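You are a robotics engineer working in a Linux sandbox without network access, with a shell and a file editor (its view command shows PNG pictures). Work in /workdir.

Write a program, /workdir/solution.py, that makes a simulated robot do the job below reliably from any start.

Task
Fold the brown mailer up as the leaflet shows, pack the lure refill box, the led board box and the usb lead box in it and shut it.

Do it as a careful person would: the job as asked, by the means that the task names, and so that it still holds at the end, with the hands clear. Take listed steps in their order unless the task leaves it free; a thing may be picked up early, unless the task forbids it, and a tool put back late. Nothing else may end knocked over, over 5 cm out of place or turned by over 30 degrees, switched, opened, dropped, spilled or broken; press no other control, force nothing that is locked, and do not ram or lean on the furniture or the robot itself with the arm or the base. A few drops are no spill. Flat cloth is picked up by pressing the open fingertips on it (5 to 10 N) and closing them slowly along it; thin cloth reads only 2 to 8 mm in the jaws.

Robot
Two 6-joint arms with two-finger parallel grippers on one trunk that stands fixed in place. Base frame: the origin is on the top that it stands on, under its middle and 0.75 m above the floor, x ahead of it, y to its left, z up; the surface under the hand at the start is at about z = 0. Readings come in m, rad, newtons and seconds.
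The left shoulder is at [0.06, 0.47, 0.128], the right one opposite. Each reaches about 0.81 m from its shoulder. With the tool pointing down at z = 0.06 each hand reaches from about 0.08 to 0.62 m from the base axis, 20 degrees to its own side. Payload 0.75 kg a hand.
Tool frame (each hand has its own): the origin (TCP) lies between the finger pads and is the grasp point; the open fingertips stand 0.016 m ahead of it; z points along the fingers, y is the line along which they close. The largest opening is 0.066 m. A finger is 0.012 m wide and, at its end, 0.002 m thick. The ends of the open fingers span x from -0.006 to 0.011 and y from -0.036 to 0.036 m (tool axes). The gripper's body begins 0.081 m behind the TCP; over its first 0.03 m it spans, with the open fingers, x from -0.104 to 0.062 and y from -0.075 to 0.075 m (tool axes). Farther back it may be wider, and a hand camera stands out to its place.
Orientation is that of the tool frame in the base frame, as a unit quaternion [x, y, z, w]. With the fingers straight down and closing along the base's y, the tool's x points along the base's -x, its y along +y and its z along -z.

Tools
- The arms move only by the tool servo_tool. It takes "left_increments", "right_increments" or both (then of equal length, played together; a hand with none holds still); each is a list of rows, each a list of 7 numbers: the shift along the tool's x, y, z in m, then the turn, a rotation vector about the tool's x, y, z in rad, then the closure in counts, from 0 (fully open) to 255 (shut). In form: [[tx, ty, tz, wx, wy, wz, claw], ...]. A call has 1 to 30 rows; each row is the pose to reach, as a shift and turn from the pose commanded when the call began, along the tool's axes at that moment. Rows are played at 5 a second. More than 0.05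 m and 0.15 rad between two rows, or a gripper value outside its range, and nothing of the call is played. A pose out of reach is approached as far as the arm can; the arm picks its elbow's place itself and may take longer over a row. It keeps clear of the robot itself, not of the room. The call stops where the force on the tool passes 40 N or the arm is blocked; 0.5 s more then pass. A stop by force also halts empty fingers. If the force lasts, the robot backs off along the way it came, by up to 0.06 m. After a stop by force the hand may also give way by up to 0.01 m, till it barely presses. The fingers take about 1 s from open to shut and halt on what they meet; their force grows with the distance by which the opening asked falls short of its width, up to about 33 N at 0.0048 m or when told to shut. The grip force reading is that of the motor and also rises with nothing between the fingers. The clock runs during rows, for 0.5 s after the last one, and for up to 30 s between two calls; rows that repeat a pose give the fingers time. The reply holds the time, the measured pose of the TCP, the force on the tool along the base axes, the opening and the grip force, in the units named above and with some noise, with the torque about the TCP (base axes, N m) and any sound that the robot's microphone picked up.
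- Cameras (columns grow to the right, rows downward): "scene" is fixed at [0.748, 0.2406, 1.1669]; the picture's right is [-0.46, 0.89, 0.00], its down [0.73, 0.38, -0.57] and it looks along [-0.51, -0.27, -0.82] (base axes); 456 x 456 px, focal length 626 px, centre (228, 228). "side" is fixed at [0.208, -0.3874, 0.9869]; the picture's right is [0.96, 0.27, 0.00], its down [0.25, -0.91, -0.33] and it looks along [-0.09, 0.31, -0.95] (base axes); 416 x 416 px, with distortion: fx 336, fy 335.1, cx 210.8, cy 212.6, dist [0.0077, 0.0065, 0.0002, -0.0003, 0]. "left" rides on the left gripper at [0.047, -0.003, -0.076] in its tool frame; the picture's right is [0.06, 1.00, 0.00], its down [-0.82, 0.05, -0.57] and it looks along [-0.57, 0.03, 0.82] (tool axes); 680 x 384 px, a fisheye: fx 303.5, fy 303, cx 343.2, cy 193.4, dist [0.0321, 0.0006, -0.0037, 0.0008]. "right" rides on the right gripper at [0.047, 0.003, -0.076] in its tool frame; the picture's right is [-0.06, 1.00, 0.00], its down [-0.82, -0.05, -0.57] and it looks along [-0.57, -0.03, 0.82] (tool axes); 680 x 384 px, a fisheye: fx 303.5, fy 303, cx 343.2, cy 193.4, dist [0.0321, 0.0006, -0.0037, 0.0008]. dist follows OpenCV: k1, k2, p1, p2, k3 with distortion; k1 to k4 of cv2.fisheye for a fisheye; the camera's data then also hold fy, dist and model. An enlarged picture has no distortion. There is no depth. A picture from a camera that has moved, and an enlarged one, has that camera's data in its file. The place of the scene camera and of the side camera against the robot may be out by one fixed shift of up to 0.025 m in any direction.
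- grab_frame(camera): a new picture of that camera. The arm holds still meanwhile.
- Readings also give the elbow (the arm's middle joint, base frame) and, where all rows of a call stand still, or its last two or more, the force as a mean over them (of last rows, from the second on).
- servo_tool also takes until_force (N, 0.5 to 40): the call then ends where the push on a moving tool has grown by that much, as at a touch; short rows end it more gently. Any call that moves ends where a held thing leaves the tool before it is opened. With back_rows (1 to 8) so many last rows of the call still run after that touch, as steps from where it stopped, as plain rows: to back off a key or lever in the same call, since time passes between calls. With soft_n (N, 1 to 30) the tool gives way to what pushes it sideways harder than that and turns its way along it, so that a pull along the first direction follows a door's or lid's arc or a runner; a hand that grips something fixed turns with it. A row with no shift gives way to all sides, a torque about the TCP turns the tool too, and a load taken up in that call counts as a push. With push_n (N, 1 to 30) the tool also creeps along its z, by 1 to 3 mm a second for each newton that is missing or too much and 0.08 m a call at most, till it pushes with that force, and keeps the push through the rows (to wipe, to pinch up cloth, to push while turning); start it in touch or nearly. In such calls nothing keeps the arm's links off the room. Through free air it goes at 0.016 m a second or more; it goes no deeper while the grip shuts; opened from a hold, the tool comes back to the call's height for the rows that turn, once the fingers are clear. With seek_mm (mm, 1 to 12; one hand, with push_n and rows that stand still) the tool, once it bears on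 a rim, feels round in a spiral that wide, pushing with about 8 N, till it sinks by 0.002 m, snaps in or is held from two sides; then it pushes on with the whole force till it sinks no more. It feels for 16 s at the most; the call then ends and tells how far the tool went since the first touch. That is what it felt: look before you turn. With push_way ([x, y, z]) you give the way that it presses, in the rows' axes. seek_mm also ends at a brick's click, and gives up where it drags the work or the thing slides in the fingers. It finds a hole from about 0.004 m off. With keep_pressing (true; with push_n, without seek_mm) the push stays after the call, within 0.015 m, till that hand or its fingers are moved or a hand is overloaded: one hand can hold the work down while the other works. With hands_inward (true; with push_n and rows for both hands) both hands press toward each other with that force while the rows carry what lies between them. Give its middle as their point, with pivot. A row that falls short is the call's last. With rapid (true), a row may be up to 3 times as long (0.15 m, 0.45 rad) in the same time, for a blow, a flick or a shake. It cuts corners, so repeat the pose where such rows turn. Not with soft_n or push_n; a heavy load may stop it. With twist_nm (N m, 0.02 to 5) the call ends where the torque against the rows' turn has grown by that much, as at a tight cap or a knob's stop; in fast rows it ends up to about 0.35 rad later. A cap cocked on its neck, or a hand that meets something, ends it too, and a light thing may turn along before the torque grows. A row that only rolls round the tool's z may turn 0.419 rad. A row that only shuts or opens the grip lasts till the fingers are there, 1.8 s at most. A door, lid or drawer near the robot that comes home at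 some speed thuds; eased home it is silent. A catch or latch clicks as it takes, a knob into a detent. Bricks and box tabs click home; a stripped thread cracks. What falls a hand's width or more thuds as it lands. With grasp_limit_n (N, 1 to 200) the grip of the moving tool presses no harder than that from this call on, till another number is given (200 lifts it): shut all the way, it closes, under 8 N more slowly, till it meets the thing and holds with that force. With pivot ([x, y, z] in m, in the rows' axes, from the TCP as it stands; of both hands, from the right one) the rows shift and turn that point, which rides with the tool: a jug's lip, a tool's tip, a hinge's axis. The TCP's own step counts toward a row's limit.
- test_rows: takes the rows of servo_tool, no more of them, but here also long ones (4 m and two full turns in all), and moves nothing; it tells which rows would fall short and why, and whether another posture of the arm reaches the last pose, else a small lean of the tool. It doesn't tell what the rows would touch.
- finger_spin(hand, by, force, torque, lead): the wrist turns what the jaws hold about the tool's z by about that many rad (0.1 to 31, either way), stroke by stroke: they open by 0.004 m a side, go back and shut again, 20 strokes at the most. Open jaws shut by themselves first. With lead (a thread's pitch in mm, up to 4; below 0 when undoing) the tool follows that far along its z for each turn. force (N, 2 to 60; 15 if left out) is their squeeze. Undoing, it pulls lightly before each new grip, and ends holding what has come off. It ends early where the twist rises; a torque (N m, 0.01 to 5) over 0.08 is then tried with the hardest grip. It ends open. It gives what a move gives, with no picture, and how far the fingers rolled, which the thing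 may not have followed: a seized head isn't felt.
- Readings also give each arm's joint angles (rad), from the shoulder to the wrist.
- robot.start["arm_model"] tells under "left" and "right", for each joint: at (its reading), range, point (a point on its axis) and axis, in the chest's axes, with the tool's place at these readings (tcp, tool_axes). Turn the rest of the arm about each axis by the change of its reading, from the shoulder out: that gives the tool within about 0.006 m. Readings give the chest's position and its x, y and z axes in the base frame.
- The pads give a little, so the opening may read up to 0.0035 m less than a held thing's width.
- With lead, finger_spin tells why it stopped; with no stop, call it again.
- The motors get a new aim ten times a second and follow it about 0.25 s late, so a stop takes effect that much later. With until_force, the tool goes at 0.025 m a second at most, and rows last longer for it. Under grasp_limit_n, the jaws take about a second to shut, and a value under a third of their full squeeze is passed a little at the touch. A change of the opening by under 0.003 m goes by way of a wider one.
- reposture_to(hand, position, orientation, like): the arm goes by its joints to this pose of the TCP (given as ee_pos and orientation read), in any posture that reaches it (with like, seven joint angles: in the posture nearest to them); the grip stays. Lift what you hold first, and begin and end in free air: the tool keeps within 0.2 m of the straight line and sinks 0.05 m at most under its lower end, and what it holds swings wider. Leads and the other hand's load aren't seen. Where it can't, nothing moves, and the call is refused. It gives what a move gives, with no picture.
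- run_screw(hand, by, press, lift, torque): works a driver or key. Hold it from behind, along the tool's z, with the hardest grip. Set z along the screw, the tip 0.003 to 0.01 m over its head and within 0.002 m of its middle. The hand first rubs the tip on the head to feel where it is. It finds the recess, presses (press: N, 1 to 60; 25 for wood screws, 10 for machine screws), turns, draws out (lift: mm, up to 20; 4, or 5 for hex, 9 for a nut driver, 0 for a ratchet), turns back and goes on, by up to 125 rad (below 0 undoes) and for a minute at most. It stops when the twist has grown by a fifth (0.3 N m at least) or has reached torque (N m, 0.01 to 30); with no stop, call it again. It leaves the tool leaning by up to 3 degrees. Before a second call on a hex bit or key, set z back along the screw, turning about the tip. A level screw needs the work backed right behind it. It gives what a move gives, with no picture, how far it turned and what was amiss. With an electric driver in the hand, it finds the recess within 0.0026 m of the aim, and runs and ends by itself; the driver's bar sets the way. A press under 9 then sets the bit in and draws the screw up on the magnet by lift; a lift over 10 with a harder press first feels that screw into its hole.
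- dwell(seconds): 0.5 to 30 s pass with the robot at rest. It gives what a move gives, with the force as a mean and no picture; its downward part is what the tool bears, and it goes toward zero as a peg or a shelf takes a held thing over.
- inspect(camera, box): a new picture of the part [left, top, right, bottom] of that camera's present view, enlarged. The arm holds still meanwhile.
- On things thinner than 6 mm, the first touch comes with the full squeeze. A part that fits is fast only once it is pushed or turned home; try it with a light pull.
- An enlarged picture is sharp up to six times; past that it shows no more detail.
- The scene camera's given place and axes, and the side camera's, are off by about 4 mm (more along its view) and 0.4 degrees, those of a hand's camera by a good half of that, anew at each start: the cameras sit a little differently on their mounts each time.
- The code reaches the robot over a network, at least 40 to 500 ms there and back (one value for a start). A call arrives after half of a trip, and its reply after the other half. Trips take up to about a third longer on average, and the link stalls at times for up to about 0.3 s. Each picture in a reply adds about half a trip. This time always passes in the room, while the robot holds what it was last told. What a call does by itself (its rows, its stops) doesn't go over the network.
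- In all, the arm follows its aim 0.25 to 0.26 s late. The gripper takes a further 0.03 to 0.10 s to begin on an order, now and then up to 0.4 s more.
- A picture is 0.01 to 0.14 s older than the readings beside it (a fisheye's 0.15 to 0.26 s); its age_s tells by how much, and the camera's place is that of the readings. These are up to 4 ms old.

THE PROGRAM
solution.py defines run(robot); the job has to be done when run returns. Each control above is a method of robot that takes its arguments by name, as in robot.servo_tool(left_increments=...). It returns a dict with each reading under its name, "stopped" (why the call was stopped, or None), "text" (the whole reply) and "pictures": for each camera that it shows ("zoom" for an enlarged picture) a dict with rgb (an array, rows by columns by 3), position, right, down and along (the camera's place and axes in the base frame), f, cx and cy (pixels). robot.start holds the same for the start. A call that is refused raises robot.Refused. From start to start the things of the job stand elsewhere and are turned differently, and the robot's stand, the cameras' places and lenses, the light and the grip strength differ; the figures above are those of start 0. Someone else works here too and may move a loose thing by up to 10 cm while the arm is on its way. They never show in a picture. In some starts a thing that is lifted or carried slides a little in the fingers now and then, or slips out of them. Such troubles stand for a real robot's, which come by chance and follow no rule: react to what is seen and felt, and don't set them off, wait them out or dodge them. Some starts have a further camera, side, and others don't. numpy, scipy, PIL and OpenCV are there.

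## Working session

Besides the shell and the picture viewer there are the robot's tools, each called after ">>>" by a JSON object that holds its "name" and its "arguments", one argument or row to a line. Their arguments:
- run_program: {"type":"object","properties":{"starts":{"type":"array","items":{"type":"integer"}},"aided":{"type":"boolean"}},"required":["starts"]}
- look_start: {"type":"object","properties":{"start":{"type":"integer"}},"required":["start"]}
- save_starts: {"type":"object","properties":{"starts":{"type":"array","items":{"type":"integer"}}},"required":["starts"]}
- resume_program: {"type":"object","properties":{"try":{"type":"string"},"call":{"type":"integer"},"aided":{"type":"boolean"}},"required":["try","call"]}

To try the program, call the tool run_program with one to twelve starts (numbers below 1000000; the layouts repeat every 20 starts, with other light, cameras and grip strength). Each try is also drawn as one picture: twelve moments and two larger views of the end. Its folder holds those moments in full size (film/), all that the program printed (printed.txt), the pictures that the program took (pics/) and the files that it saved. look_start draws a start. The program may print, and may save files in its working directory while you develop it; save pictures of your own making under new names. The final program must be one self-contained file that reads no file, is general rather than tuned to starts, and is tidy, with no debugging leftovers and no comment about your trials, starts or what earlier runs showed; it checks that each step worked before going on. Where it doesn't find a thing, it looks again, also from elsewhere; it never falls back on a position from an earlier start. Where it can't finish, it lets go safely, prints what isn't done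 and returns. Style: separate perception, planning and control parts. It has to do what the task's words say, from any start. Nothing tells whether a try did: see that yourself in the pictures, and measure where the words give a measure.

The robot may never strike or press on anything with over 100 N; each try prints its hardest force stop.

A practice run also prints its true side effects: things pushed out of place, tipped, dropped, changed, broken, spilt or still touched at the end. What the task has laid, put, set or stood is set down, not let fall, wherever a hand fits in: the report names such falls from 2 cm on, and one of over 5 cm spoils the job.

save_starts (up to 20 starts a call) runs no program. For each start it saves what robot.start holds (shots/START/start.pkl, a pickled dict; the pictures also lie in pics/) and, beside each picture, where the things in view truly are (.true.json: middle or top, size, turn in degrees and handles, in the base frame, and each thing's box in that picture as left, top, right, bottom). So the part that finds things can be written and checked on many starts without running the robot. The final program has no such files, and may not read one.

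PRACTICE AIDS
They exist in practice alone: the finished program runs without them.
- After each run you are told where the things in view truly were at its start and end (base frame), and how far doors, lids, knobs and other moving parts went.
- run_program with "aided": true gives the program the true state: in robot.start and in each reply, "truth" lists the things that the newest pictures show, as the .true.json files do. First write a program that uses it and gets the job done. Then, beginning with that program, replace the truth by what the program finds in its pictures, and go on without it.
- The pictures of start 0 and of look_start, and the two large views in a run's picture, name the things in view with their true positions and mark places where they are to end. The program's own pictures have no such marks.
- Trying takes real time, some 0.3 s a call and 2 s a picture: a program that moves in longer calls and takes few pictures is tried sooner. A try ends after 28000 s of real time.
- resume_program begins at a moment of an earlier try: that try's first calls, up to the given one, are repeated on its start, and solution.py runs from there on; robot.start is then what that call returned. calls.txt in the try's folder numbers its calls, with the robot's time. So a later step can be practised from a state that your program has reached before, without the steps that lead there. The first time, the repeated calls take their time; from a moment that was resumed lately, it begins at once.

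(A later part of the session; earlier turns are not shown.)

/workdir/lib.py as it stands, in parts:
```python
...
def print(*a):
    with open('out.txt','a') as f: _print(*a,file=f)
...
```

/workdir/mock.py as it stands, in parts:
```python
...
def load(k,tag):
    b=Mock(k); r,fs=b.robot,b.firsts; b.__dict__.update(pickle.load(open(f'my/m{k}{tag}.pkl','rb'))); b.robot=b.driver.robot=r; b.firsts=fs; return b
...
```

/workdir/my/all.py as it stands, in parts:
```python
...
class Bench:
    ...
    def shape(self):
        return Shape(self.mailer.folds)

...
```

```bash
cd /workdir && ls runs/059_start46 runs/059_start46/film; ls runs/059_start46/pics | head -30; ls runs/059_start46/pics | wc -l; ls runs/059_start46/st; cat my/tb.py; W=200 ./lg 059 46 "slide R:40,0,-1 . 207.9" | head -50
```

```text
runs/059_start46:
calls.txt
f408.png
film
film.png
o100.pkl
o105.pkl
o107.pkl
o113.pkl
o118.pkl
o131.pkl
o134.pkl
o140.pkl
o144.pkl
o148.pkl
o158.pkl
o165.pkl
o167.pkl
o173.pkl
o177.pkl
o187.pkl
o190.pkl
o197.pkl
o201.pkl
o205.pkl
o214.pkl
o218.pkl
o227.pkl
o232.pkl
o234.pkl
o241.pkl
o245.pkl
o254.pkl
o257.pkl
o263.pkl
o267.pkl
o276.pkl
o280.pkl
o289.pkl
o292.pkl
o295.pkl
o301.pkl
o305.pkl
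o323.pkl
o325.pkl
o328.pkl
o334.pkl
o336.pkl
o342.pkl
o346.pkl
o370.pkl
o374.pkl
o383.pkl
o392.pkl
o401.pkl
o43.pkl
o45.pkl
o52.pkl
o54.pkl
o61.pkl
o63.pkl
o72.pkl
o75.pkl
o80.pkl
o83.pkl
o90.pkl
o92.pkl
out.txt
pics
printed.txt
solution.py
st

runs/059_start46/film:
00_0s.png
01_37s.png
02_60s.png
03_105s.png
04_151s.png
05_221s.png
06_281s.png
07_394s.png
08_547s.png
09_711s.png
10_747s.png
11_756s.png
000_left.json
000_left.png
000_right.json
000_right.png
000_scene.json
000_scene.png
000_side.json
000_side.png
003_scene.json
003_scene.png
004_side.json
004_side.png
006_left.json
006_left.png
008_right.json
008_right.png
009_zoom.json
009_zoom.png
011_zoom.json
011_zoom.png
013_left.json
013_left.png
015_left.json
015_left.png
018_left.json
018_left.png
021_left.json
021_left.png
024_left.json
024_left.png
372
105.pkl
131.pkl
165.pkl
187.pkl
214.pkl
232.pkl
254.pkl
276.pkl
289.pkl
323.pkl
374.pkl
408.pkl
43.pkl
52.pkl
61.pkl
72.pkl
80.pkl
90.pkl
import sys; sys.path.insert(0,'/workdir')
from exp import *
P=builtins.print
ims=[]
for s in (21,26,27,29,30,32,33,34,35,37):
    fs=sorted(glob.glob(f'runs/057_start{s}/st/*.pkl'),key=lambda f:int(os.path.basename(f)[:-4]))
    b,_=pickle.load(open(fs[0],'rb'))
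    v=b.firsts['scene']; cam=b.calibration.camera(v)
    xs=np.arange(600,-100,-2.5); ys=np.arange(550,-550,-2.5)
    G=np.stack(np.meshgrid(xs,ys,indexing='ij'),-1); G=np.concatenate([G,0*G[...,:1]],-1)
    px=v.project(G.reshape(-1,3),cam).reshape(len(xs),len(ys),2).astype(np.float32)
    im=cv2.remap(v.rgb.astype(np.uint8),px[...,0],px[...,1],cv2.INTER_LINEAR)[:,:,::-1].copy()
    d=b.room.table.beyond(G[...,:2].reshape(-1,2)).reshape(len(xs),len(ys))
    im[np.abs(d)<1.5]=(0,0,255); im[np.abs(d+40)<1.2]=(0,255,255)
    for x in (300,400,500): im[int((600-x)/2.5),::6]=(255,0,0)
    cv2.putText(im,str(s),(5,20),0,0.7,(0,255,0),2); ims.append(im)
while len(ims)%3: ims.append(0*ims[0])
cv2.imwrite('my/g.png',np.vstack([np.hstack(ims[i:i+3]) for i in range(0,len(ims),3)]))
```

```bash
cd /workdir && W=330 ./sm 059 40; cat exp.py harness.py
```

```text
== cal call 42 t=80 17 @15:51:10 
pry up, front 0.05 R:-103,-10,-1 TEXT 47 [r3 r F 40 N [47] grip STOPPED r tip [106.4 -92.6 1.2] == call 50 t=94 19 @15:51:32 
pry up, front 0.09 R:-103,-10,-1 == call 60 t=114 20 @15:52:04 
pry up, front 0.05 R:-103,-10,-1 == call 69 t=133 21 @15:52:34 
pry up, front 0.26 R:-103,-20,-1 == call 78 t=153 22 @15:53:05 
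pry up, front 0.15 R:-103,0,-1 == FW=13 call 87 t=173 23 @15:53:41 
lift, front 0.78 R:-62,-16,-1 == FW=24 call 96 t=186 24 @15:54:04 
lift, front 0.81 R:-62,-16,-1 TEXT 102 [parted == FW=44 call 106 t=202 24 @15:54:31 
lift, front 0.83 R:-30,-16,-1 == FW=67 call 116 t=221 25 @15:55:06 
overfold, front 0.4 R:-45,-16,-1 TEXT 124 [r2 r F 41 N [124] back+open+leave STOPPED r tip [ 48.9 -34.5 10.5] == FW=84 LFE=-4 RFE=-3 call 132 t=257 27 @15:56:09 
 slide R:40,0,-1 [ 75.2 -176.7 33.1] -> [ 175.2 -116.7 -166.9] 22 
lift, back 1.2 R:135,52,90,0,0 L:30,0,-1 == FW=87 BW=42 LFE=-4 RFE=-5 call 159 t=325 32 @15:58:00 
 slide R:40,0,1 [ 157.8 -112.4 -168.4] -> [ 237.8 -212.4 -108.4] 7 
overfold, back 2.5 R:45,58,90,0,0 L:x=-158,y=0,180,40,180 TEXT 181 [r13 r F 43 N [181] fold STOPPED r tip [54.9 11.9 43.1] == FW=96 BW=77 call 186 t=376 41 @15:59:27 
 slide R:40,0,1 [ 212.2 -202.7 -118.3] -> [ 252.2 -222.7 -108.3] 3 
overfold, back 2.09 R:45,48,90,0,0 L:x=-158,y=0,180,40,180 TEXT 208 [r24 r F 42 N [208] fold STOPPED r tip [55.4 15.2 38.6] == FW=93 BW=84 call 213 t=431 53 @16:00:59 
 slide R:-40,0,1 [ 229.9 -217.3 -116. ] -> [ 209.9 -237.3 134. ] 12 
fold, back ear, -1 2.03 R:180,58,135,0.3,20 L:x=150,y=0,330,16,180 == FW=85 BW=61 LBE=60 call 240 t=490 61 @16:02:46 
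fold, back ear, -1 1.3 R:195,58,270,0.3,0 L:x=150,y=0,330,16,180 == FW=85 BW=55 LBE=98 call 253 t=517 63 @16:03:32 
fold, front ear, -1 1.14 R:75,0,-1 L:x=150,y=20,300,16,180 == FW=82 BW=55 LFE=92 LBE=99 call 271 t=552 67 @16:04:35 
 slide R:40,0,1 [ 202.7 -231.5 133. ] -> [ 222.7 -171.5 -17. ] 23 
fold, back ear, 1 3.59 R:0,44,135,0.3,20 L:x=-150,y=-20,90,16,180 == FW=81 BW=59 LFE=91 LBE=98 RBE=93 call 293 t=612 78 @16:06:16 
fold, front ear, 1 0.93 R:60,0,-1 L:x=-125,y=20,180,16,180 == FW=78 BW=58 LFE=91 LBE=97 RFE=93 RBE=91 call 311 t=646 80 @16:07:12 
right, back 1.29 L:165,38,225,0,0 R:x=-120,y=-20,210,32,315 == FW=79 BW=76 LFE=90 LBE=96 RFE=92 RBE=89 call 324 t=670 82 @16:07:46 
right, back 1.05 L:150,38,180,0,0 R:x=-120,y=-20,210,32,315 NT == FW=79 BW=76 LFE=90 LBE=97 RFE=92 RBE=89 call 339 t=698 85 @16:08:26 
right, back 1.01 L:150,38,135,0,0 R:x=-120,y=-20,210,32,0 NT == FW=77 BW=76 LFE=89 LBE=95 RFE=92 RBE=89 call 354 t=729 89 @16:09:08 
 slide R:40,0,1 [ 215.8 -167.7 -17.2] -> [ 215.8 -147.7 -137.2] 15 
roll, inner, -1 0.61 L:-24,-10,1 R:-45,-12,-1 == FW=85 BW=71 LFE=91 LBE=87 LOW=52 LWT=33 LIW=64 RFE=92 RBE=91 call 405 t=819 96 @16:11:54 
 slide R:40,0,1 [ 217.5 -141.6 -136. ] -> [ 257.5 -161.6 164. ] 7 
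right, back 0.49 R:135,56,45,0,0 L:x=120,y=-20,330,16,270 == FW=86 BW=76 LFE=93 LBE=87 LOW=51 LWT=35 LIW=62 RFE=90 RBE=92 call 429 t=863 102 @16:13:07 
 slide R:40,0,1 [ 259.6 -160. 165.8] -> [ 199.6 -160. 155.8] 4 
roll, inner, -1 0.25 R:0,0,-1 L:-45,-12,-1 TEXT 447 [r9 r F 48 N [447] raise STOPPED r tip [-84.8 -2.2 79.4] == FW=86 BW=75 LFE=93 LBE=87 LOW=42 LWT=33 LIW=64 RFE=91 RBE=92 call 452 t=906 106 @16:14:11 
roll, inner, -1 0.34 R:0,0,-1 L:-45,-12,-1 TEXT 463 [r11 r F 49 N [463] raise STOPPED r tip [-89.7 -1.3 77.6] == FW=87 BW=75 LFE=93 LBE=87 LOW=40 LWT=31 LIW=67 RFE=94 RBE=94 call 468 t=928 107 @16:14:50 
roll, inner, -1 0.4 R:0,0,-1 L:-60,0,-1 TEXT 479 [r10 r F 49 N [479] raise STOPPED r tip [-91.2 -1.7 77.9] == FW=86 BW=74 LFE=93 LBE=87 LOW=40 LWT=32 LIW=67 RFE=92 RBE=96 call 484 t=950 109 @16:15:26 
roll, inner, -1 0.59 R:-12,0,-1 L:-45,-24,1 TEXT 495 [r11 r F 44 N [495] raise STOPPED r tip [-90.8 -13.8 78.8] == FW=86 BW=75 LFE=92 LBE=87 LOW=41 LWT=30 LIW=67 RFE=93 RBE=90 call 500 t=975 110 @16:16:06 KeyError: dev: stuck
from harness import *
def notes(c): w=c.strokes.ways; return c.side[0].upper()+':'+','.join(f'{n[:3]}={w[n][c.index]:g}' for n in w.dtype.names)
def _gs(v):
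    d=dict(v.__dict__); d['rgb']=d['rgb'].astype(np.uint8)
    for k in('light','brown','green'): d.pop(k,None)
    return d
def _ss(v,d):
    v.__dict__.update(d); v.rgb=v.rgb.astype(np.float32); s=cv2.GaussianBlur(v.rgb,(0,0),0.8)+8
    v.light=np.log(s.mean(2)); v.brown=np.log(s[...,0]/s[...,2]); v.green=np.log(s[...,1]/np.sqrt(s[...,0]*s[...,2]))
View.__getstate__=_gs; View.__setstate__=_ss
def _gr(r): d=dict(r.__dict__); d.pop('fields',None); return d
Room.__getstate__=_gr
_measure=dev.measure; LAST={}
def spy_measure(V,m,s0,firm=()):
    s=_measure(V,m,s0,firm); LAST.update(V=V,m=m,s0=s0,s=s); return s
dev.measure=spy_measure
def believed(m): return ' '.join(f'{short(tname(c))}={np.degrees(a):.0f}' for c,a in m.folds.items() if a and c!='tipped')+' TIPPED'*bool(m.folds.get('tipped'))
class Dev(Job):
    loud={'clamp','latch','fold','finish','grip','rock','down','raise','lead','shift'}; snaps=False; current=('',); split=()
    def report(b,tag,m0,creases=()):
        tr=b.robot.truth; n=b.robot.n; s=LAST['s']
        pickle.dump((LAST['V'],LAST['m'],LAST['s0'],s.mailer,dict(tr)),open(f'o{n}.pkl','wb'))
        bad=[f"{short(tname(c))}={np.degrees(s.mailer.folds[c]):.0f}/{tr[tname(c)]['now']:.0f}" for c in CREASES if tr.get(tname(c),{}).get('n',0)>n-len(LAST['V']) and abs(np.degrees(s.mailer.folds[c])-tr[tname(c)]['now'])>4]
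        log(f'  [{n}] {tag} sh{s.share:.2f} mv',xyt(inverse(m0.place)@s.mailer.place),*(['BAD',*bad] if bad else []),*[f'{short(tname(c))}~{d:.0f}' for c,d in s.doubts.items() if d>12 or c in creases][:4],*[k[0]+str(v.round().astype(int).tolist()).replace(' ','') for k,v in s.slips.items() if np.abs(v).max()>3])
    def observe(b,*names):
        m=b.mailer
        try: Job.observe(b,*names)
        finally: b.report('seen',m,names)
    def glance(b,src,*names):
        m=b.mailer; s=Job.glance(b,src,*names); b.report('glance'+'' if s else 'NO',m,names); return s
    def prepare(b,moves):
        t=time.process_time(); mv,p=Job.prepare(b,moves); b.current=mv.name
        log(' plan',mv.name,round(p.cost,2),*[notes(c) for c in p[1:] if c],f'{time.process_time()-t:.0f}s'); return mv,p
    def slide(b,grip,places):
        log(' slide',notes(grip),xyt(places[0]),'->',xyt(places[-1]),len(places)); Job.slide(b,grip,places)
    def travel(b,goals,*a):
        r=Job.travel(b,goals,*a)
        if not r: log('  no travel',list(goals),a)
        return r
    def play(b,c,*legs,**o):
        n=b.robot.n
        if b.current[0] in b.split and legs==('fold',):
            ks=c.keys(b.mailer.place,'fold')
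            for i in range(0,len(ks)-2,2):
                if not b.driver.follow(c.side,ks[i:i+2],9): log('   split stopped'); return False
                show(b,c.side,f'part{i}'); b.snap()
            r=b.driver.follow(c.side,ks[i+2:],**o)
        else: r=Job.play(b,c,*legs,**o)
        if b.robot.n==n: return r
        if not r or set(legs)&b.loud: show(b,c.side,'+'.join(legs)+('' if r else ' STOPPED'))
        if b.snaps and b.snaps&set(legs): b.snap()
        if {'clamp','latch','ease'}&set(legs): b.robot.grab_frame(camera=OTHER[c.side]); log('    g',b.robot.moved.get(c.side+'_gripper_force'),b.robot.angles())
        return r
    def snap(b,cam='scene'):
        v=b.shoot(cam,apply(b.mailer.place,[(x,y,z) for x in(-150,150) for y in(-80,80) for z in (0,120)])); cv2.imwrite(f'f{b.robot.n}.png',v.rgb[:,:,::-1].astype(np.uint8)); log('    snap',b.robot.n,b.robot.angles())
    def carry_out(b,moves):
        mv=Job.carry_out(b,moves); b.done=getattr(b,'done',[])+[mv.name]; mark(b,believed(b.mailer))
        if b.done.count(mv.name)>=b.patience.get(mv.name,b.patience.get(mv.name[0],4)): b.stuck=mv.name
        return mv
    patience={('lift','front'):6,'roll':2}; stuck=None
    def work_off(b,due):
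        def d(shape):
            m=due(shape)
            if any(x.name==b.stuck for x in m): raise KeyError('dev: stuck')
            return m
        return Job.work_off(b,d)
    def pack(b,p): Job.pack(b,p); mark(b,p.name)
    def search(b,views,finder,what):
        def f(V):
            t=time.process_time(); r=finder(V); log('  find',what,len(V),round(r.score,2),xyt(r.place),f'{time.process_time()-t:.0f}s'); return r
        return Job.search(b,views,f,what)
    def tp(b,parcel):
        t=b.robot.truth.get(parcel.name); return t and (vec(*t['centre'])*1000).round(1).tolist()+[round(t['yaw']),'age',b.robot.n-t['n']]
    def locate(b,parcel,near):
        n=b.robot.n; r=Job.locate(b,parcel,near); log('  locate',parcel.name,xyt(r),r[2,3].round(1),'calls',b.robot.n-n,'true',b.tp(parcel)); return r
    def fetch(b,parcel,pick,planned):
        r=Job.fetch(b,parcel,pick,planned); log(f'  [{b.robot.n}] fetch',notes(pick),None if r is None else xyt(r),'op',round(b.arms[pick.side].opening,1),'true',b.tp(parcel)); return r
    def shows(b,side,parcel,near):
        v=b.shoot(side); f=find_parcel([v],parcel,near,32,b.support); pickle.dump((v,near,b.level,b.mailer),open(f'p{b.robot.n}.pkl','wb'))
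        log('  shows',round(f.score,2),xyt(inverse(near)@f.place),'true',b.tp(parcel)); return f.score > 0.7 * SPOTTED and b.is_inside(f.place)
    def set_down(b,side,down,opened):
        b.driver.follow(side, down, 8, hold=1); show(b,side,'down')
        b.arms[side].loaded = False
        b.driver.follow(side, opened, 14); b.snap()
    def key(b): return '/workdir/my/cal/%s.pkl'%'_'.join(f'{v:.0f}' for v in b.firsts['scene'].read_pose[:3,3])
    def store(b): pickle.dump((b.calibration,b.room,b.mailer,{s:(a.bias,a.friction) for s,a in b.arms.items()}),open(b.key(),'wb'))
    def survey(b):
        if not os.path.exists(b.key()): Job.survey(b); mark(b,'cal'); return b.store()
        for side,arm in b.arms.items(): b.driver.swing(side,[np.append(arm.q[0],RAISED[1:])],OPEN)
        b.calibration,b.room,b.mailer,S=pickle.load(open(b.key(),'rb')); b.seen=b.mailer
        for s,a in b.arms.items(): a.chain=Chain(s,b.calibration.errors[s]); a.bias,a.friction=S[s]
    def calibrate(b):
        r=Job.calibrate(b); log('  calibrated',r,xyt(b.mailer.place),[b.calibration.count(s) for s in b.calibration.errors]); return r
def resume(robot,run,n): return begin(robot,run,n,Dev)
def guarded(f):
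    def run(robot):
        try: f(robot)
        except Exception: log(traceback.format_exc()[-1200:])
    return run

def attempt(f,*a):
    try: f(*a); return True
    except KeyError: raise
    except Exception as e: log('FAILED',repr(e) if isinstance(e,Trouble) else traceback.format_exc()[-900:])
def bare_tuck(shape,tries):
    st=_ft(shape,tries); return Step(st.strokes,presses(shape,(-150,-125,125,150),(-20,0),16,opening=52))
_ft=dev.folding_tuck
def only_walls(b): return lambda sh:[m for m in b.agenda.walls(sh) if m.name[0] in('lift','overfold')]
def late(b,parcels=PARCELS):
    for p in parcels:
        attempt(b.pack,p); mark(b,p.name)
    attempt(b.shut)
    b.robot.dwell(seconds=10); b.snap(); mark(b,'END '+believed(b.mailer))
"""dev harness: from harness import *; b=begin(robot[,run,n]); mark(b,name)"""
import os
os.environ.setdefault('OMP_NUM_THREADS','1')
from dev import *
import dev,builtins,time,traceback
def log(*a):
    with open('out.txt','a') as f: builtins.print(*a,file=f)
dev.print=log
def short(n): return ''.join(w[0] for w in n.split()).upper()
def self_heard(r): return {k:v for k,v in r.items() if 'sound' in k or 'hear' in k or 'micro' in k}
class Spy:
    def __init__(s,robot,n=0):
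        s.robot=robot; s.start=robot.start; s.Refused=robot.Refused; s.n=n; s.truth={}; s.see(robot.start); s.t=robot.start.get('time',0); s.verbose=True; s.until=s.t+1500; s.real=time.time()+3600
    def see(s,r):
        for t in s.truth.values(): t['old']=True
        for t in r.get('truth',[]): s.truth[t['name'].replace('brown mailer ','')]=dict(t,n=s.n)
    def __getattr__(s,name):
        def f(**k):
            if s.t>s.until or time.time()>s.real: raise KeyError('dev: budget used up')
            s.n+=1; r=s.last=getattr(s.robot,name)(**k); s.see(r); s.t=r.get('time',s.t)
            if name=='reposture_to': log('   anchor',s.n,k['hand'],(vec(*r[k['hand']+'_ee_pos'])-k['position'])*1000)
            if name in('servo_tool','dwell'):
                s.moved=r
                ex=[l for l in r['text'].split('\n') if not l.startswith(('time','left_','right_','chest','left joints','right joints','stops so far'))]
                if self_heard(r): log('   HEARD',s.n,self_heard(r))
                if ex: log('   TEXT',s.n,[e[:170] for e in ex])
            return r
        return f
    def angles(s):
        if 'brown mailer' not in s.truth: return ''
        m=s.truth['brown mailer']
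        return '| '+' '.join(f"{short(n)}={t['now']:.0f}{'?' if t.get('n',0)<s.n-3 else ''}" for n,t in sorted(s.truth.items()) if 'now' in t and abs(t['now'])>1.5)+f" | {[round(1000*c) for c in m['centre']]} {m['yaw']:.0f} t{m['tilt']}"
def mark(b,name):
    r=b.robot; b.robot=b.driver.robot=None
    os.makedirs('st',exist_ok=True); pickle.dump((b,r.truth),open(f'st/{r.n}.pkl','wb')); b.robot=b.driver.robot=r
    log(f'== {name} call {r.n} t={r.t:.0f} cpu={time.process_time():.0f} @{time.strftime("%H:%M:%S")}',r.angles())
def begin(robot,run=None,n=0,cls=None):
    r=Spy(robot,n)
    if run is None: return (cls or Bench)(r)
    b,tr=pickle.load(open(glob.glob(f'/workdir/runs/{run}*/st/{n}.pkl')[0],'rb')); r.truth={**tr,**r.truth}
    b.robot=b.driver.robot=r
    if cls: b.__class__=cls
    for a in b.arms.values():
        a.__dict__.setdefault('boldness',1.0); a.__dict__.setdefault('adrift',False)
    b.__dict__.setdefault('slips',{})
    return b
def keep(b,v,name,m=None,k=1):
    cv2.imwrite(name+'.png',overlay(v,m,k) if m else v.rgb[:,:,::-1].astype(np.uint8)); pickle.dump((v,b.mailer,dict(b.robot.truth)),open(name+'.pkl','wb'))
def snap(b,name,cam='scene',at=(0,20,40),r=190):
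    v=b.shoot(cam,apply(b.mailer.place,at),r); keep(b,v,name); return v
def show(b,side,tag='',finger=0):
    a=b.arms[side]; M=b.mailer.place; T=a.tool
    log(f'[{b.robot.n}] {tag} {side[0]} tip',apply(inverse(M)@T,(0,finger*a.opening/2,TIP)).round(1),'err',(M[:3,:3].T@(T[:3,3]-a.chain.tool(a.wanted)[:3,3])).round(1),'F',(M[:3,:3].T@a.force).round(0),'op',round(a.opening,1))
def plan(b,strokes,holds=None):
    t=time.process_time(); strokes=list(strokes); holds=list(holds) if holds else None
    r=choose(strokes,holds,b.chains,b.room,b.mailer.place)
    if r is None: log('NO PLAN',[len(reachable(strokes,c,b.mailer.place)) for c in b.chains.values()],sum(bool(s.sound) for s in strokes)); raise Trouble('no plan')
    for c in r:
        if c: log('  plan',c.side,round(c.cost,2),c.stroke.notes,round(time.process_time()-t,1))
    return r
def stepwise(b,c,cuts,tag='',finger=0,stride=10.):
    keys=c.stroke.placed(b.mailer.place); b.travel(c.side,c.joints[0],keys[0].opening); i=1
    for j in list(cuts)+[len(keys)]:
        ok=b.driver.follow(c.side,keys[i:j],stride); show(b,c.side,f'{tag}{j-1}',finger); i=j
        if not ok: return False
    return True
LONG={'front':'front wall','back':'back wall','lid':'lid','tuck':'tuck flap','front ear':'front ear','back ear':'back ear','wing':'lid wing','outer':'outer wall','top':'wall top','inner':'inner wall'}
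def tname(n): return LONG[n] if isinstance(n,str) else ('left ','right ')[n[1]>0]+LONG[n[0]]
def true_folds(b):
    for c in b.fixed: b.robot.grab_frame(camera=c)
    b.mailer=b.mailer.folded({n:rad(b.robot.truth[tname(n)]['now']) for n in CREASES if tname(n) in b.robot.truth}); log('  truth',b.robot.angles())
```

```bash
cd /workdir && cat > my/bd.py <<'E'
import sys; sys.path.insert(0,'/workdir')
from exp import *
P=builtins.print
run=sys.argv[1]
fs=sorted(glob.glob(f'runs/{run}/st/*.pkl'),key=lambda f:int(os.path.basename(f)[:-4]))
b,_=pickle.load(open(fs[0],'rb'))
P('board',xyt(b.room.board),'leaf',xyt(b.room.leaflet),'blank',xyt(b.mailer.place))
ims=[cv2.imread(f) for f in sorted(glob.glob(f'runs/{run}/film/*.png'))]
P(ims[0].shape)
ims=[cv2.resize(i,None,fx=500/i.shape[1],fy=500/i.shape[1]) for i in ims]
cv2.imwrite('my/g.png',np.vstack([np.hstack(ims[i:i+4]) for i in (0,4,8)]))
E
python3 my/bd.py 059_start46; tail -45 runs/059_start46/out.txt | cut -c1-200
```

```text
board [177.3 156.8  53.7] leaf [-239.6  130.4   44.4] blank [  96.3 -188.9   51.5]
(400, 640, 3)
[338] set+grip r tip [-39.  -60.1  41.5] err [-0.6 -1.3 -1.4] F [ 3.  1. -0.] op 1.9
  [342] glance sh0.81 mv [ 2.8 -2.5 -1. ] FW~1
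 plan ('roll', ('inner', 1)) 2.2 L:alo=12,asi=0,fli=1 R:alo=60,asi=0,fli=1 5s
  [346] glance sh0.69 mv [1.  0.  0.5] RIW~90 l[1,-1,3]
[348] set+grip r tip [-61.9 -58.2  46.2] err [-0.5 -0.9 -0.8] F [ 1.  1. -0.] op 2.7
[349] rock r tip [-69.  -57.7  55.2] err [-0.3 -0.5 -0.5] F [2. 4. 0.] op 2.9
[351] down r tip [-61.2 -58.5  46.1] err [ 0.1 -1.1 -0.9] F [-0.  1. 12.] op 2.9
[352] raise l tip [111.1 -11.9  65.6] err [ 3.2  0.7 -7.7] F [ 2. -9.  1.] op 55.1
[353] fold l tip [ 78.6 -14.8  48.2] err [ 1.  -2.   2.7] F [1. 1. 1.] op 40.6
   TEXT 356 ['the left forearm leant on something, up to 9 N']
[356] finish l tip [ 80.1 -15.   22.7] err [-1.6 -2.   7.7] F [0. 8. 1.] op 36.7
   TEXT 357 ['the left forearm leant on something, up to 10 N']
[357] clamp l tip [ 83.  -15.   21.9] err [-6.5 -1.8  9.8] F [ -5. -11.   9.] op 22.6
    g 21.6 
   TEXT 359 ['the left forearm leant on something, up to 27 N']
[359] latch l tip [ 83.6 -13.7  22.8] err [-5.9 -0.6 10.8] F [-4. -8. 12.] op 9.2
    g 23.3 
   HEARD 361 {'heard': 'click, click'}
   TEXT 361 ['heard: click, click']
    g 0.1 
   TEXT 363 ['the left forearm leant on something, up to 7 N']
[363] clamp l tip [ 88.2 -15.7  15.8] err [-1.4 -2.8  3.7] F [-1.  9.  1.] op 8.6
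    g 23.0 
   TEXT 365 ['the left forearm leant on something, up to 32 N', 'hardest press of base, trunk or arm so far: 32 N']
[365] latch l tip [ 81.8 -12.3  17.8] err [-7.5  0.5  5.7] F [-5. -6.  4.] op 9.0
    g 23.3 
   TEXT 367 ['the left forearm leant on something, up to 7 N', 'hardest press of base, trunk or arm so far: 32 N']
  [370] NO sh0.78 mv [-5.6 -9.3  8.2] RIW~0
   TEXT 371 ['hardest press of base, trunk or arm so far: 32 N']
  [374] seen sh0.85 mv [-6.3 -8.2  8.4] RIW~0
== FW=86 BW=86 LFE=90 LBE=90 LOW=90 LWT=80 LIW=100 RFE=90 RBE=90 ROW=90 RWT=80 RIW=99 call 374 t=741 cpu=96 @16:09:48 
  locate lure refill box [ 35.3 297.1 105.3] 0.0 calls 6 true None
Held up: the lure refill box is out of reach.
  [383] seen sh0.86 mv [ 0.1 -0.9  0. ]
  locate lure refill box [ 35.4 297.2 105.4] 0.0 calls 6 true None
Held up: the lure refill box is out of reach.
  [392] seen sh0.87 mv [-0.2 -0.   0. ]
  locate lure refill box [ 35.3 297.3 105.5] 0.0 calls 6 true None
Held up: the lure refill box is out of reach.
  [401] seen sh0.87 mv [-0.1 -0.1  0. ]
  locate lure refill box [ 35.3 297.3 105.5] 0.0 calls 6 true None
Held up: the lure refill box is out of reach.
Not done: pack the lure refill box; pack the led board box; pack the usb lead box; shut the mailer.
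    snap 408 
== END FW=86 BW=86 LFE=90 LBE=90 LOW=90 LWT=80 LIW=100 RFE=90 RBE=90 ROW=90 RWT=80 RIW=99 call 408 t=741 cpu=103 @16:10:45 
```

View /workdir/my/g.png

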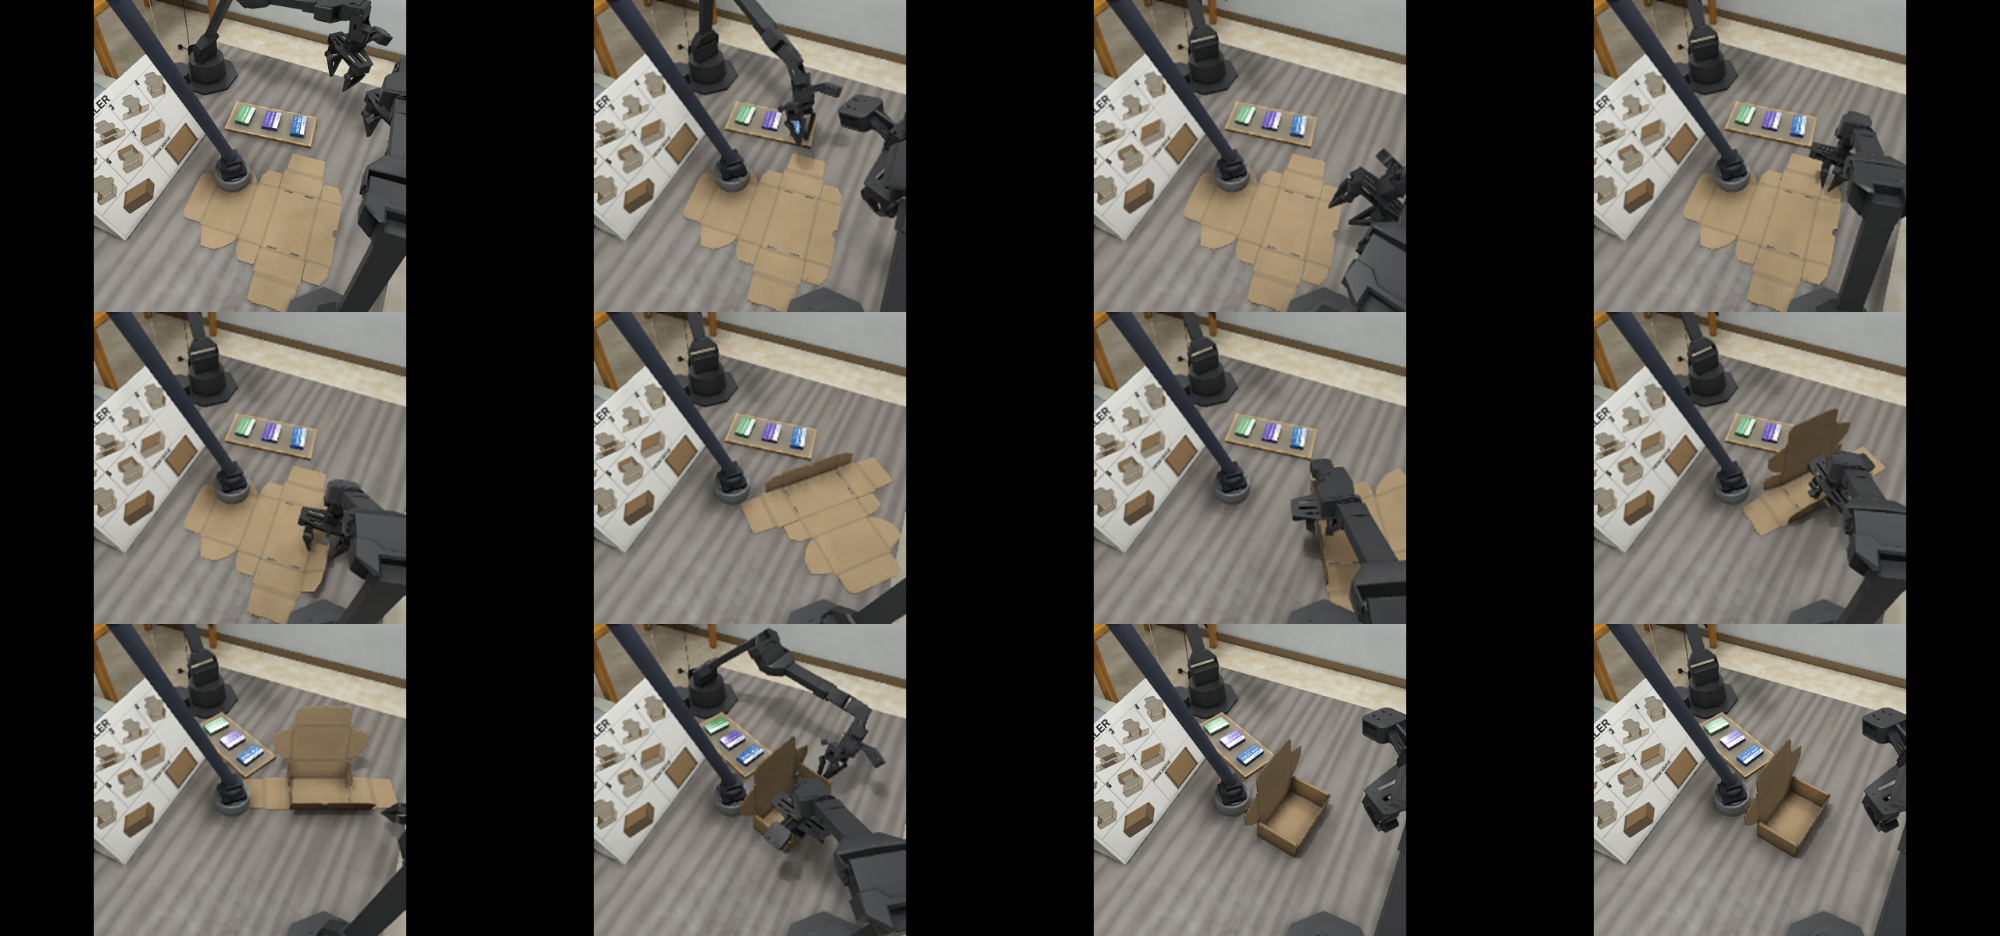

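```bash
cd /workdir && cat > my/bd2.py <<'E'
import sys,glob,cv2,json,numpy as np,os
run,a,b=sys.argv[1],int(sys.argv[2]),int(sys.argv[3])
ims=[]
for f in sorted(glob.glob(f'runs/{run}/pics/*.png')):
    n=int(os.path.basename(f)[:3])
    if a<=n<=b:
        j=json.load(open(f[:-3]+'json'))
        p=j.get('position') or j.get('pos')
        if len(sys.argv)>4 or p[2]>1.0:
            i=cv2.imread(f); i=cv2.resize(i,(300,300)); cv2.putText(i,os.path.basename(f)[:-4],(5,20),0,0.6,(0,255,255),2); ims.append(i)
print(len(ims))
ims=ims[:30]
while len(ims)%6: ims.append(0*ims[0])
cv2.imwrite('my/g.png',np.vstack([np.hstack(ims[i:i+6]) for i in range(0,len(ims),6)]))
E
python3 my/bd2.py 059_start46 187 263; W=150 ./lg 059 46 "call 187" | head -50
```

```text
0
== FW=82 BW=88 RBE=-14 call 187 t=381 cpu=51 @15:59:37 
 slide R:alo=40,asi=0,fli=-1 [229.  -78.7   9.8] -> [ 209.  -158.7  139.8] 15
  [190] glance sh0.71 mv [-7.7 -3.4  0.2]
[192] set+grip r tip [-39.3 -62.1  41.4] err [-0.4  0.4 -0.8] F [2. 4. 1.] op 2.1
  [197] NO sh0.67 mv [ 7.6 -3.2  0.4] FW~1 r[-1,-1,-4]
  [201] seen sh0.95 mv [ 9.2 -1.   0.6] FW~1
 plan ('fold', ('back ear', -1)) 1.55 R:azi=180,lea=58,rol=90,fol=0.3,ris=20 L:x=125,y=-20,azi=240,lea=0,rol=0 7s
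  [205] glance sh0.78 mv [-0.2  0.8 -0.2]
[207] set+grip l tip [123.9 -22.7   2. ] err [-0.2 -0.9 -1.1] F [-9.  7. 25.] op 61.2
[209] fold r tip [-50.   49.8  26.3] err [ 0.  -0.3 -2.9] F [-1. -5. -1.] op 0.0
  [214] glance sh0.90 mv [ 1.8 -2.4 -0. ] LBE~3
== FW=83 BW=70 LBE=92 RBE=-14 call 214 t=437 cpu=59 @16:01:09 
 plan ('fold', ('front ear', -1)) 1.35 R:asi=75,swi=0,fli=1 L:x=125,y=-20,azi=60,lea=0,rol=180 1s
  [218] glance sh0.79 mv [-0.1  0.1 -0.1] BW~90
[220] set+grip l tip [123.5 -23.2   1.9] err [-0.8 -2.1  0.1] F [-7.  4. 24.] op 61.7
[222] fold r tip [-57.7 -54.4  21.9] err [-0.2  0.8 -4.8] F [-2. -5. -1.] op 11.1
  [227] NO sh0.89 mv [ 1.8  0.7 -0.4] LFE~56
  [232] seen sh0.91 mv [2.1 0.8 0. ] LFE~2
== FW=76 BW=71 LFE=93 LBE=93 RBE=-13 call 232 t=468 cpu=63 @16:02:07 
 slide R:alo=-40,asi=0,fli=1 [ 200.3 -149.1  140.2] -> [ 200.3 -189.1  -69.8] 16
  [234] glance sh0.77 mv [ 2.8 -0.4 -0.9]
[236] set+grip r tip [ 38.7 -66.1  36.9] err [ 0.2  1.  -3.4] F [ 1. -3. -0.] op 1.9
  [241] glance sh0.81 mv [-2.5 -0.9  0.2] FW~1
 plan ('fold', ('back ear', 1)) 3.93 R:azi=15,lea=58,rol=180,fol=0.3,ris=20 L:x=-125,y=-20,azi=180,lea=16,rol=180 9s
  [245] glance sh0.86 mv [-0.1 -1.7  0.1]
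[247] set+grip l tip [-124.5  -19.     4.2] err [-1.9  0.6  0.1] F [15. -2. 23.] op 62.0
[249] fold r tip [49.2 54.6 30.9] err [0.  1.4 0.6] F [ 2. -4.  0.] op 0.1
  [254] glance sh0.85 mv [-5.  3.  0.] RBE~2
== FW=73 BW=69 LFE=93 LBE=93 RBE=87 call 254 t=522 cpu=73 @16:03:37 
 slide R:alo=-40,asi=0,fli=1 [ 198.  -182.   -69.5] -> [238.  -62.  -19.5] 7
  [257] glance sh0.85 mv [-2.2 -0.7 -0.1] r[0,0,3]
[259] set+grip r tip [ 38.9 -69.   39.5] err [0.7 0.1 0.4] F [ 2. -0. -1.] op 1.8
  [263] glance sh0.89 mv [ 3.   1.  -0.9] FW~1
 plan ('fold', ('front ear', 1)) 0.18 R:asi=60,swi=0,fli=-1 L:x=-45,y=0,azi=0,lea=0,rol=180 3s
  [267] glance sh0.91 mv [0.5 0.7 0.9]
[269] set+grip l tip [-46.9   1.1   1.6] err [-0.8  0.  -0.4] F [ 4. -7. 27.] op 61.6
[271] fold r tip [ 58.7 -55.6  24.8] err [ 2.1  1.7 -0.5] F [-0. -3.  1.] op 10.4
  [276] glance sh0.88 mv [-1.3  0.9 -0.8] RFE~1
== FW=77 BW=71 LFE=93 LBE=91 RFE=93 RBE=87 RWT=5 call 276 t=569 cpu=79 @16:04:53 
 plan ('right', 'back') 1.0 L:azi=165,lea=38,rol=180,fol=0,ris=0 R:x=45,y=-20,azi=270,lea=16,rol=90 0s
  [280] glance sh0.91 mv [ 2.2 -0.1  0.4] r[0,0,4]
[282] set+grip r tip [ 46.  -20.2   1. ] err [-0.6 -0.3  1.4] F [ 0.  8. 22.] op 0.0
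[284] fold l tip [-94.2  45.7 136. ] err [-0.6  1.4 -1.8] F [-1.  6. -1.] op 0.1
  [289] glance sh0.93 mv [-0.1 -0.2 -0.5] BW~1
== FW=78 BW=89 LFE=92 LBE=90 RFE=93 RBE=87 RWT=5 call 289 t=595 cpu=81 @16:05:32 
 slide R:alo=-40,asi=0,fli=-1 [243.  -61.3 -20.4] -> [ 203.  -201.3  109.6] 14
  [292] NO sh0.69 mv [-5.1 -7.1  1.3]
  [295] glance sh0.90 mv [-1.7 -0.7  0.2]
[297] set+grip r tip [ 41.2 -65.5  40.5] err [ 0.   0.6 -2.3] F [ 1.  4. -0.] op 2.3
  [301] glance sh0.85 mv [ 1.2 -1.4 -0.5] FW~1Traceback (most recent call last):
  File "/workdir/my/bd2.py", line 14, in <module>
    cv2.imwrite('my/g.png',np.vstack([np.hstack(ims[i:i+6]) for i in range(0,len(ims),6)]))
                           ~~~~~~~~~^^^^^^^^^^^^^^^^^^^^^^^^^^^^^^^^^^^^^^^^^^^^^^^^^^^^^^
    return _nx.concatenate(arrs, 0, dtype=dtype, casting=casting)
           ~~~~~~~~~~~~~~~^^^^^^^^^^^^^^^^^^^^^^^^^^^^^^^^^^^^^^^
ValueError: need at least one array to concatenate
```

View /workdir/my/g.png

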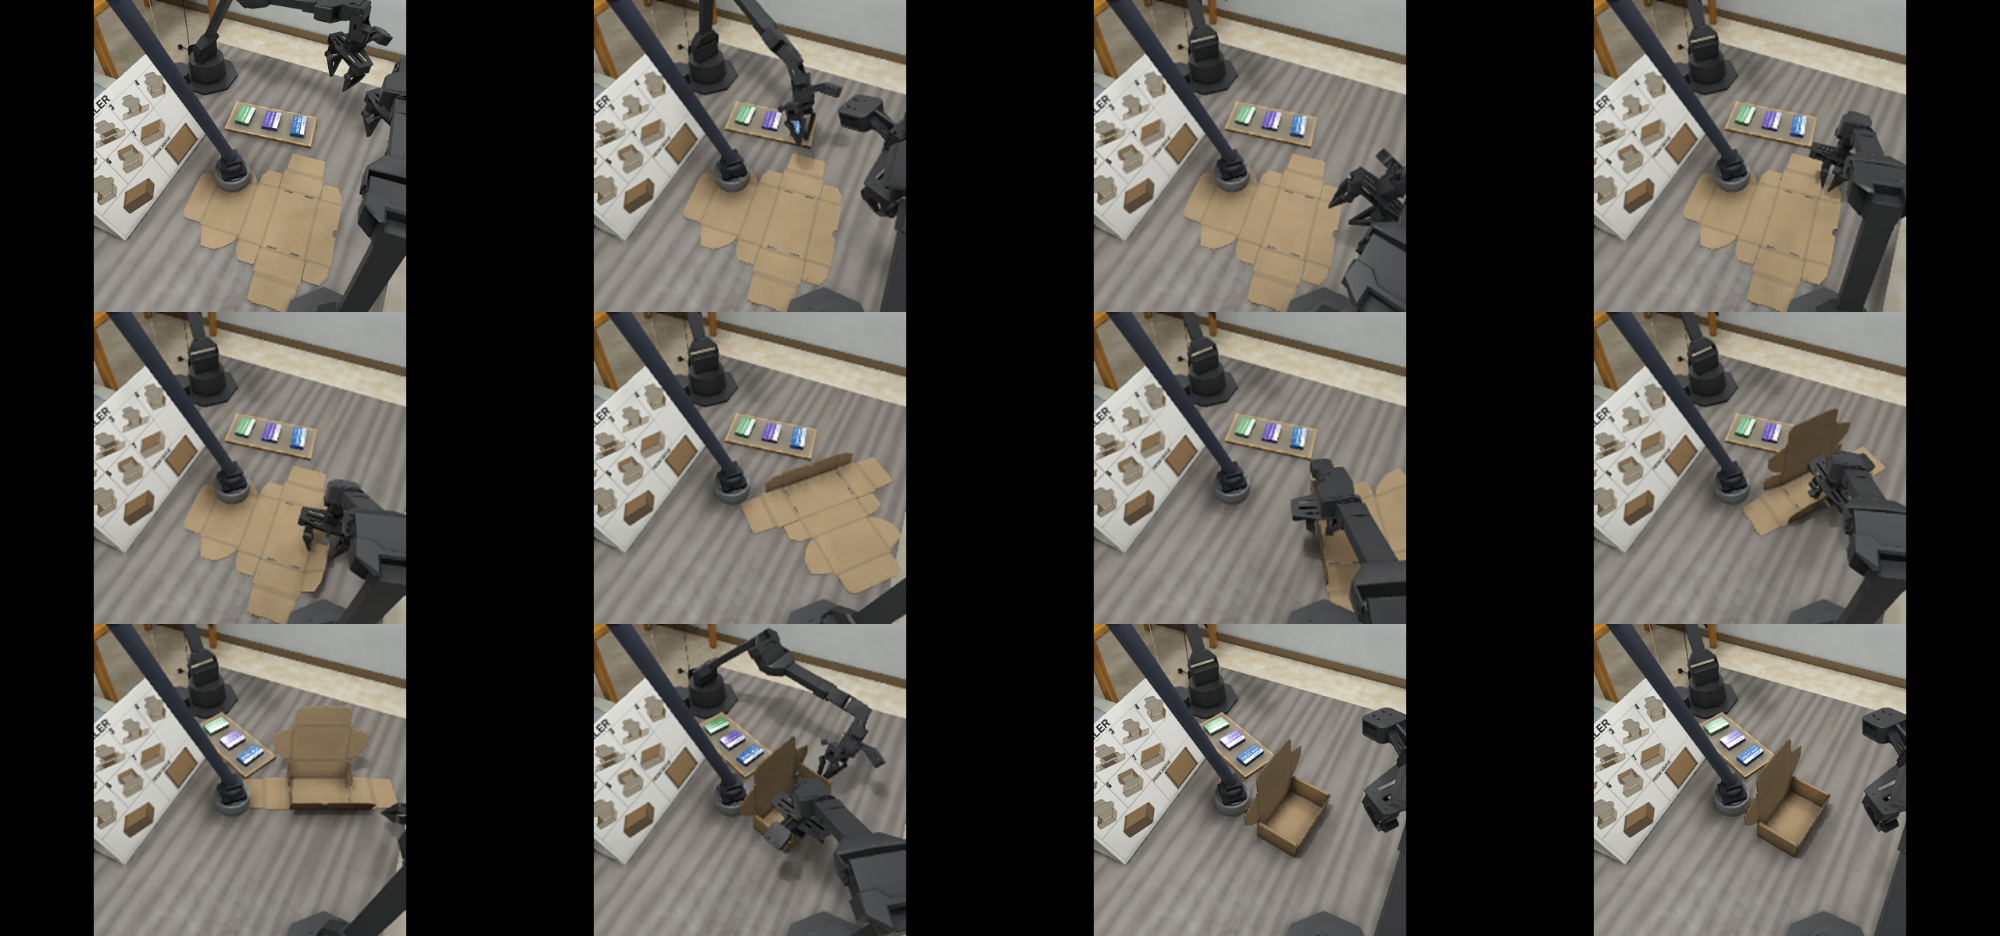

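```bash
cd /workdir && cat runs/059_start46/pics/197_zoom.json | head -c 400; ls runs/059_start46/pics/*.png | sed 's/.*\///' | sed -n '60,140p' | paste -sd' '; sed -i 's/p\[2\]>1.0/p[2]>0.7/' my/bd2.py; python3 my/bd2.py 059_start46 187 263
```

```text
{"position": [0.0842, 0.3691, 0.4375], "right": [0.9678, 0.2516, 0.0093], "down": [0.1852, -0.7366, 0.6504], "along": [0.1705, -0.6278, -0.7595], "f": 933.7, "cx": 358.0, "cy": -14.3, "age_s": 0.189}174_zoom.png 175_zoom.png 178_left.png 179_right.png 188_left.png 189_right.png 190_zoom.png 196_zoom.png 197_zoom.png 198_zoom.png 200_right.png 206_right.png 207_zoom.png 211_right.png 212_left.png 221_right.png 222_left.png 223_zoom.png 226_right.png 233_right.png 234_zoom.png 236_zoom.png 237_zoom.png 238_zoom.png 242_left.png 243_right.png 250_left.png 251_right.png 253_zoom.png 256_left.png 257_right.png 265_left.png 266_right.png 267_zoom.png 270_zoom.png 271_zoom.png 272_zoom.png 274_right.png 281_right.png 282_zoom.png 285_left.png 286_right.png 294_left.png 295_right.png 296_zoom.png 299_right.png 304_right.png 305_zoom.png 309_left.png 310_right.png 317_left.png 318_right.png 319_zoom.png 323_right.png 324_left.png 331_right.png 332_left.png 333_zoom.png 336_right.png 337_right.png 338_zoom.png 339_zoom.png 345_right.png 346_zoom.png 349_left.png 350_right.png 363_left.png 365_left.png 367_zoom.png 368_right.png 369_zoom.png 371_right.png 372_right.png 373_zoom.png 374_zoom.png 380_right.png 381_zoom.png 383_right.png 388_right.png 389_zoom.png 392_right.png
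7
```

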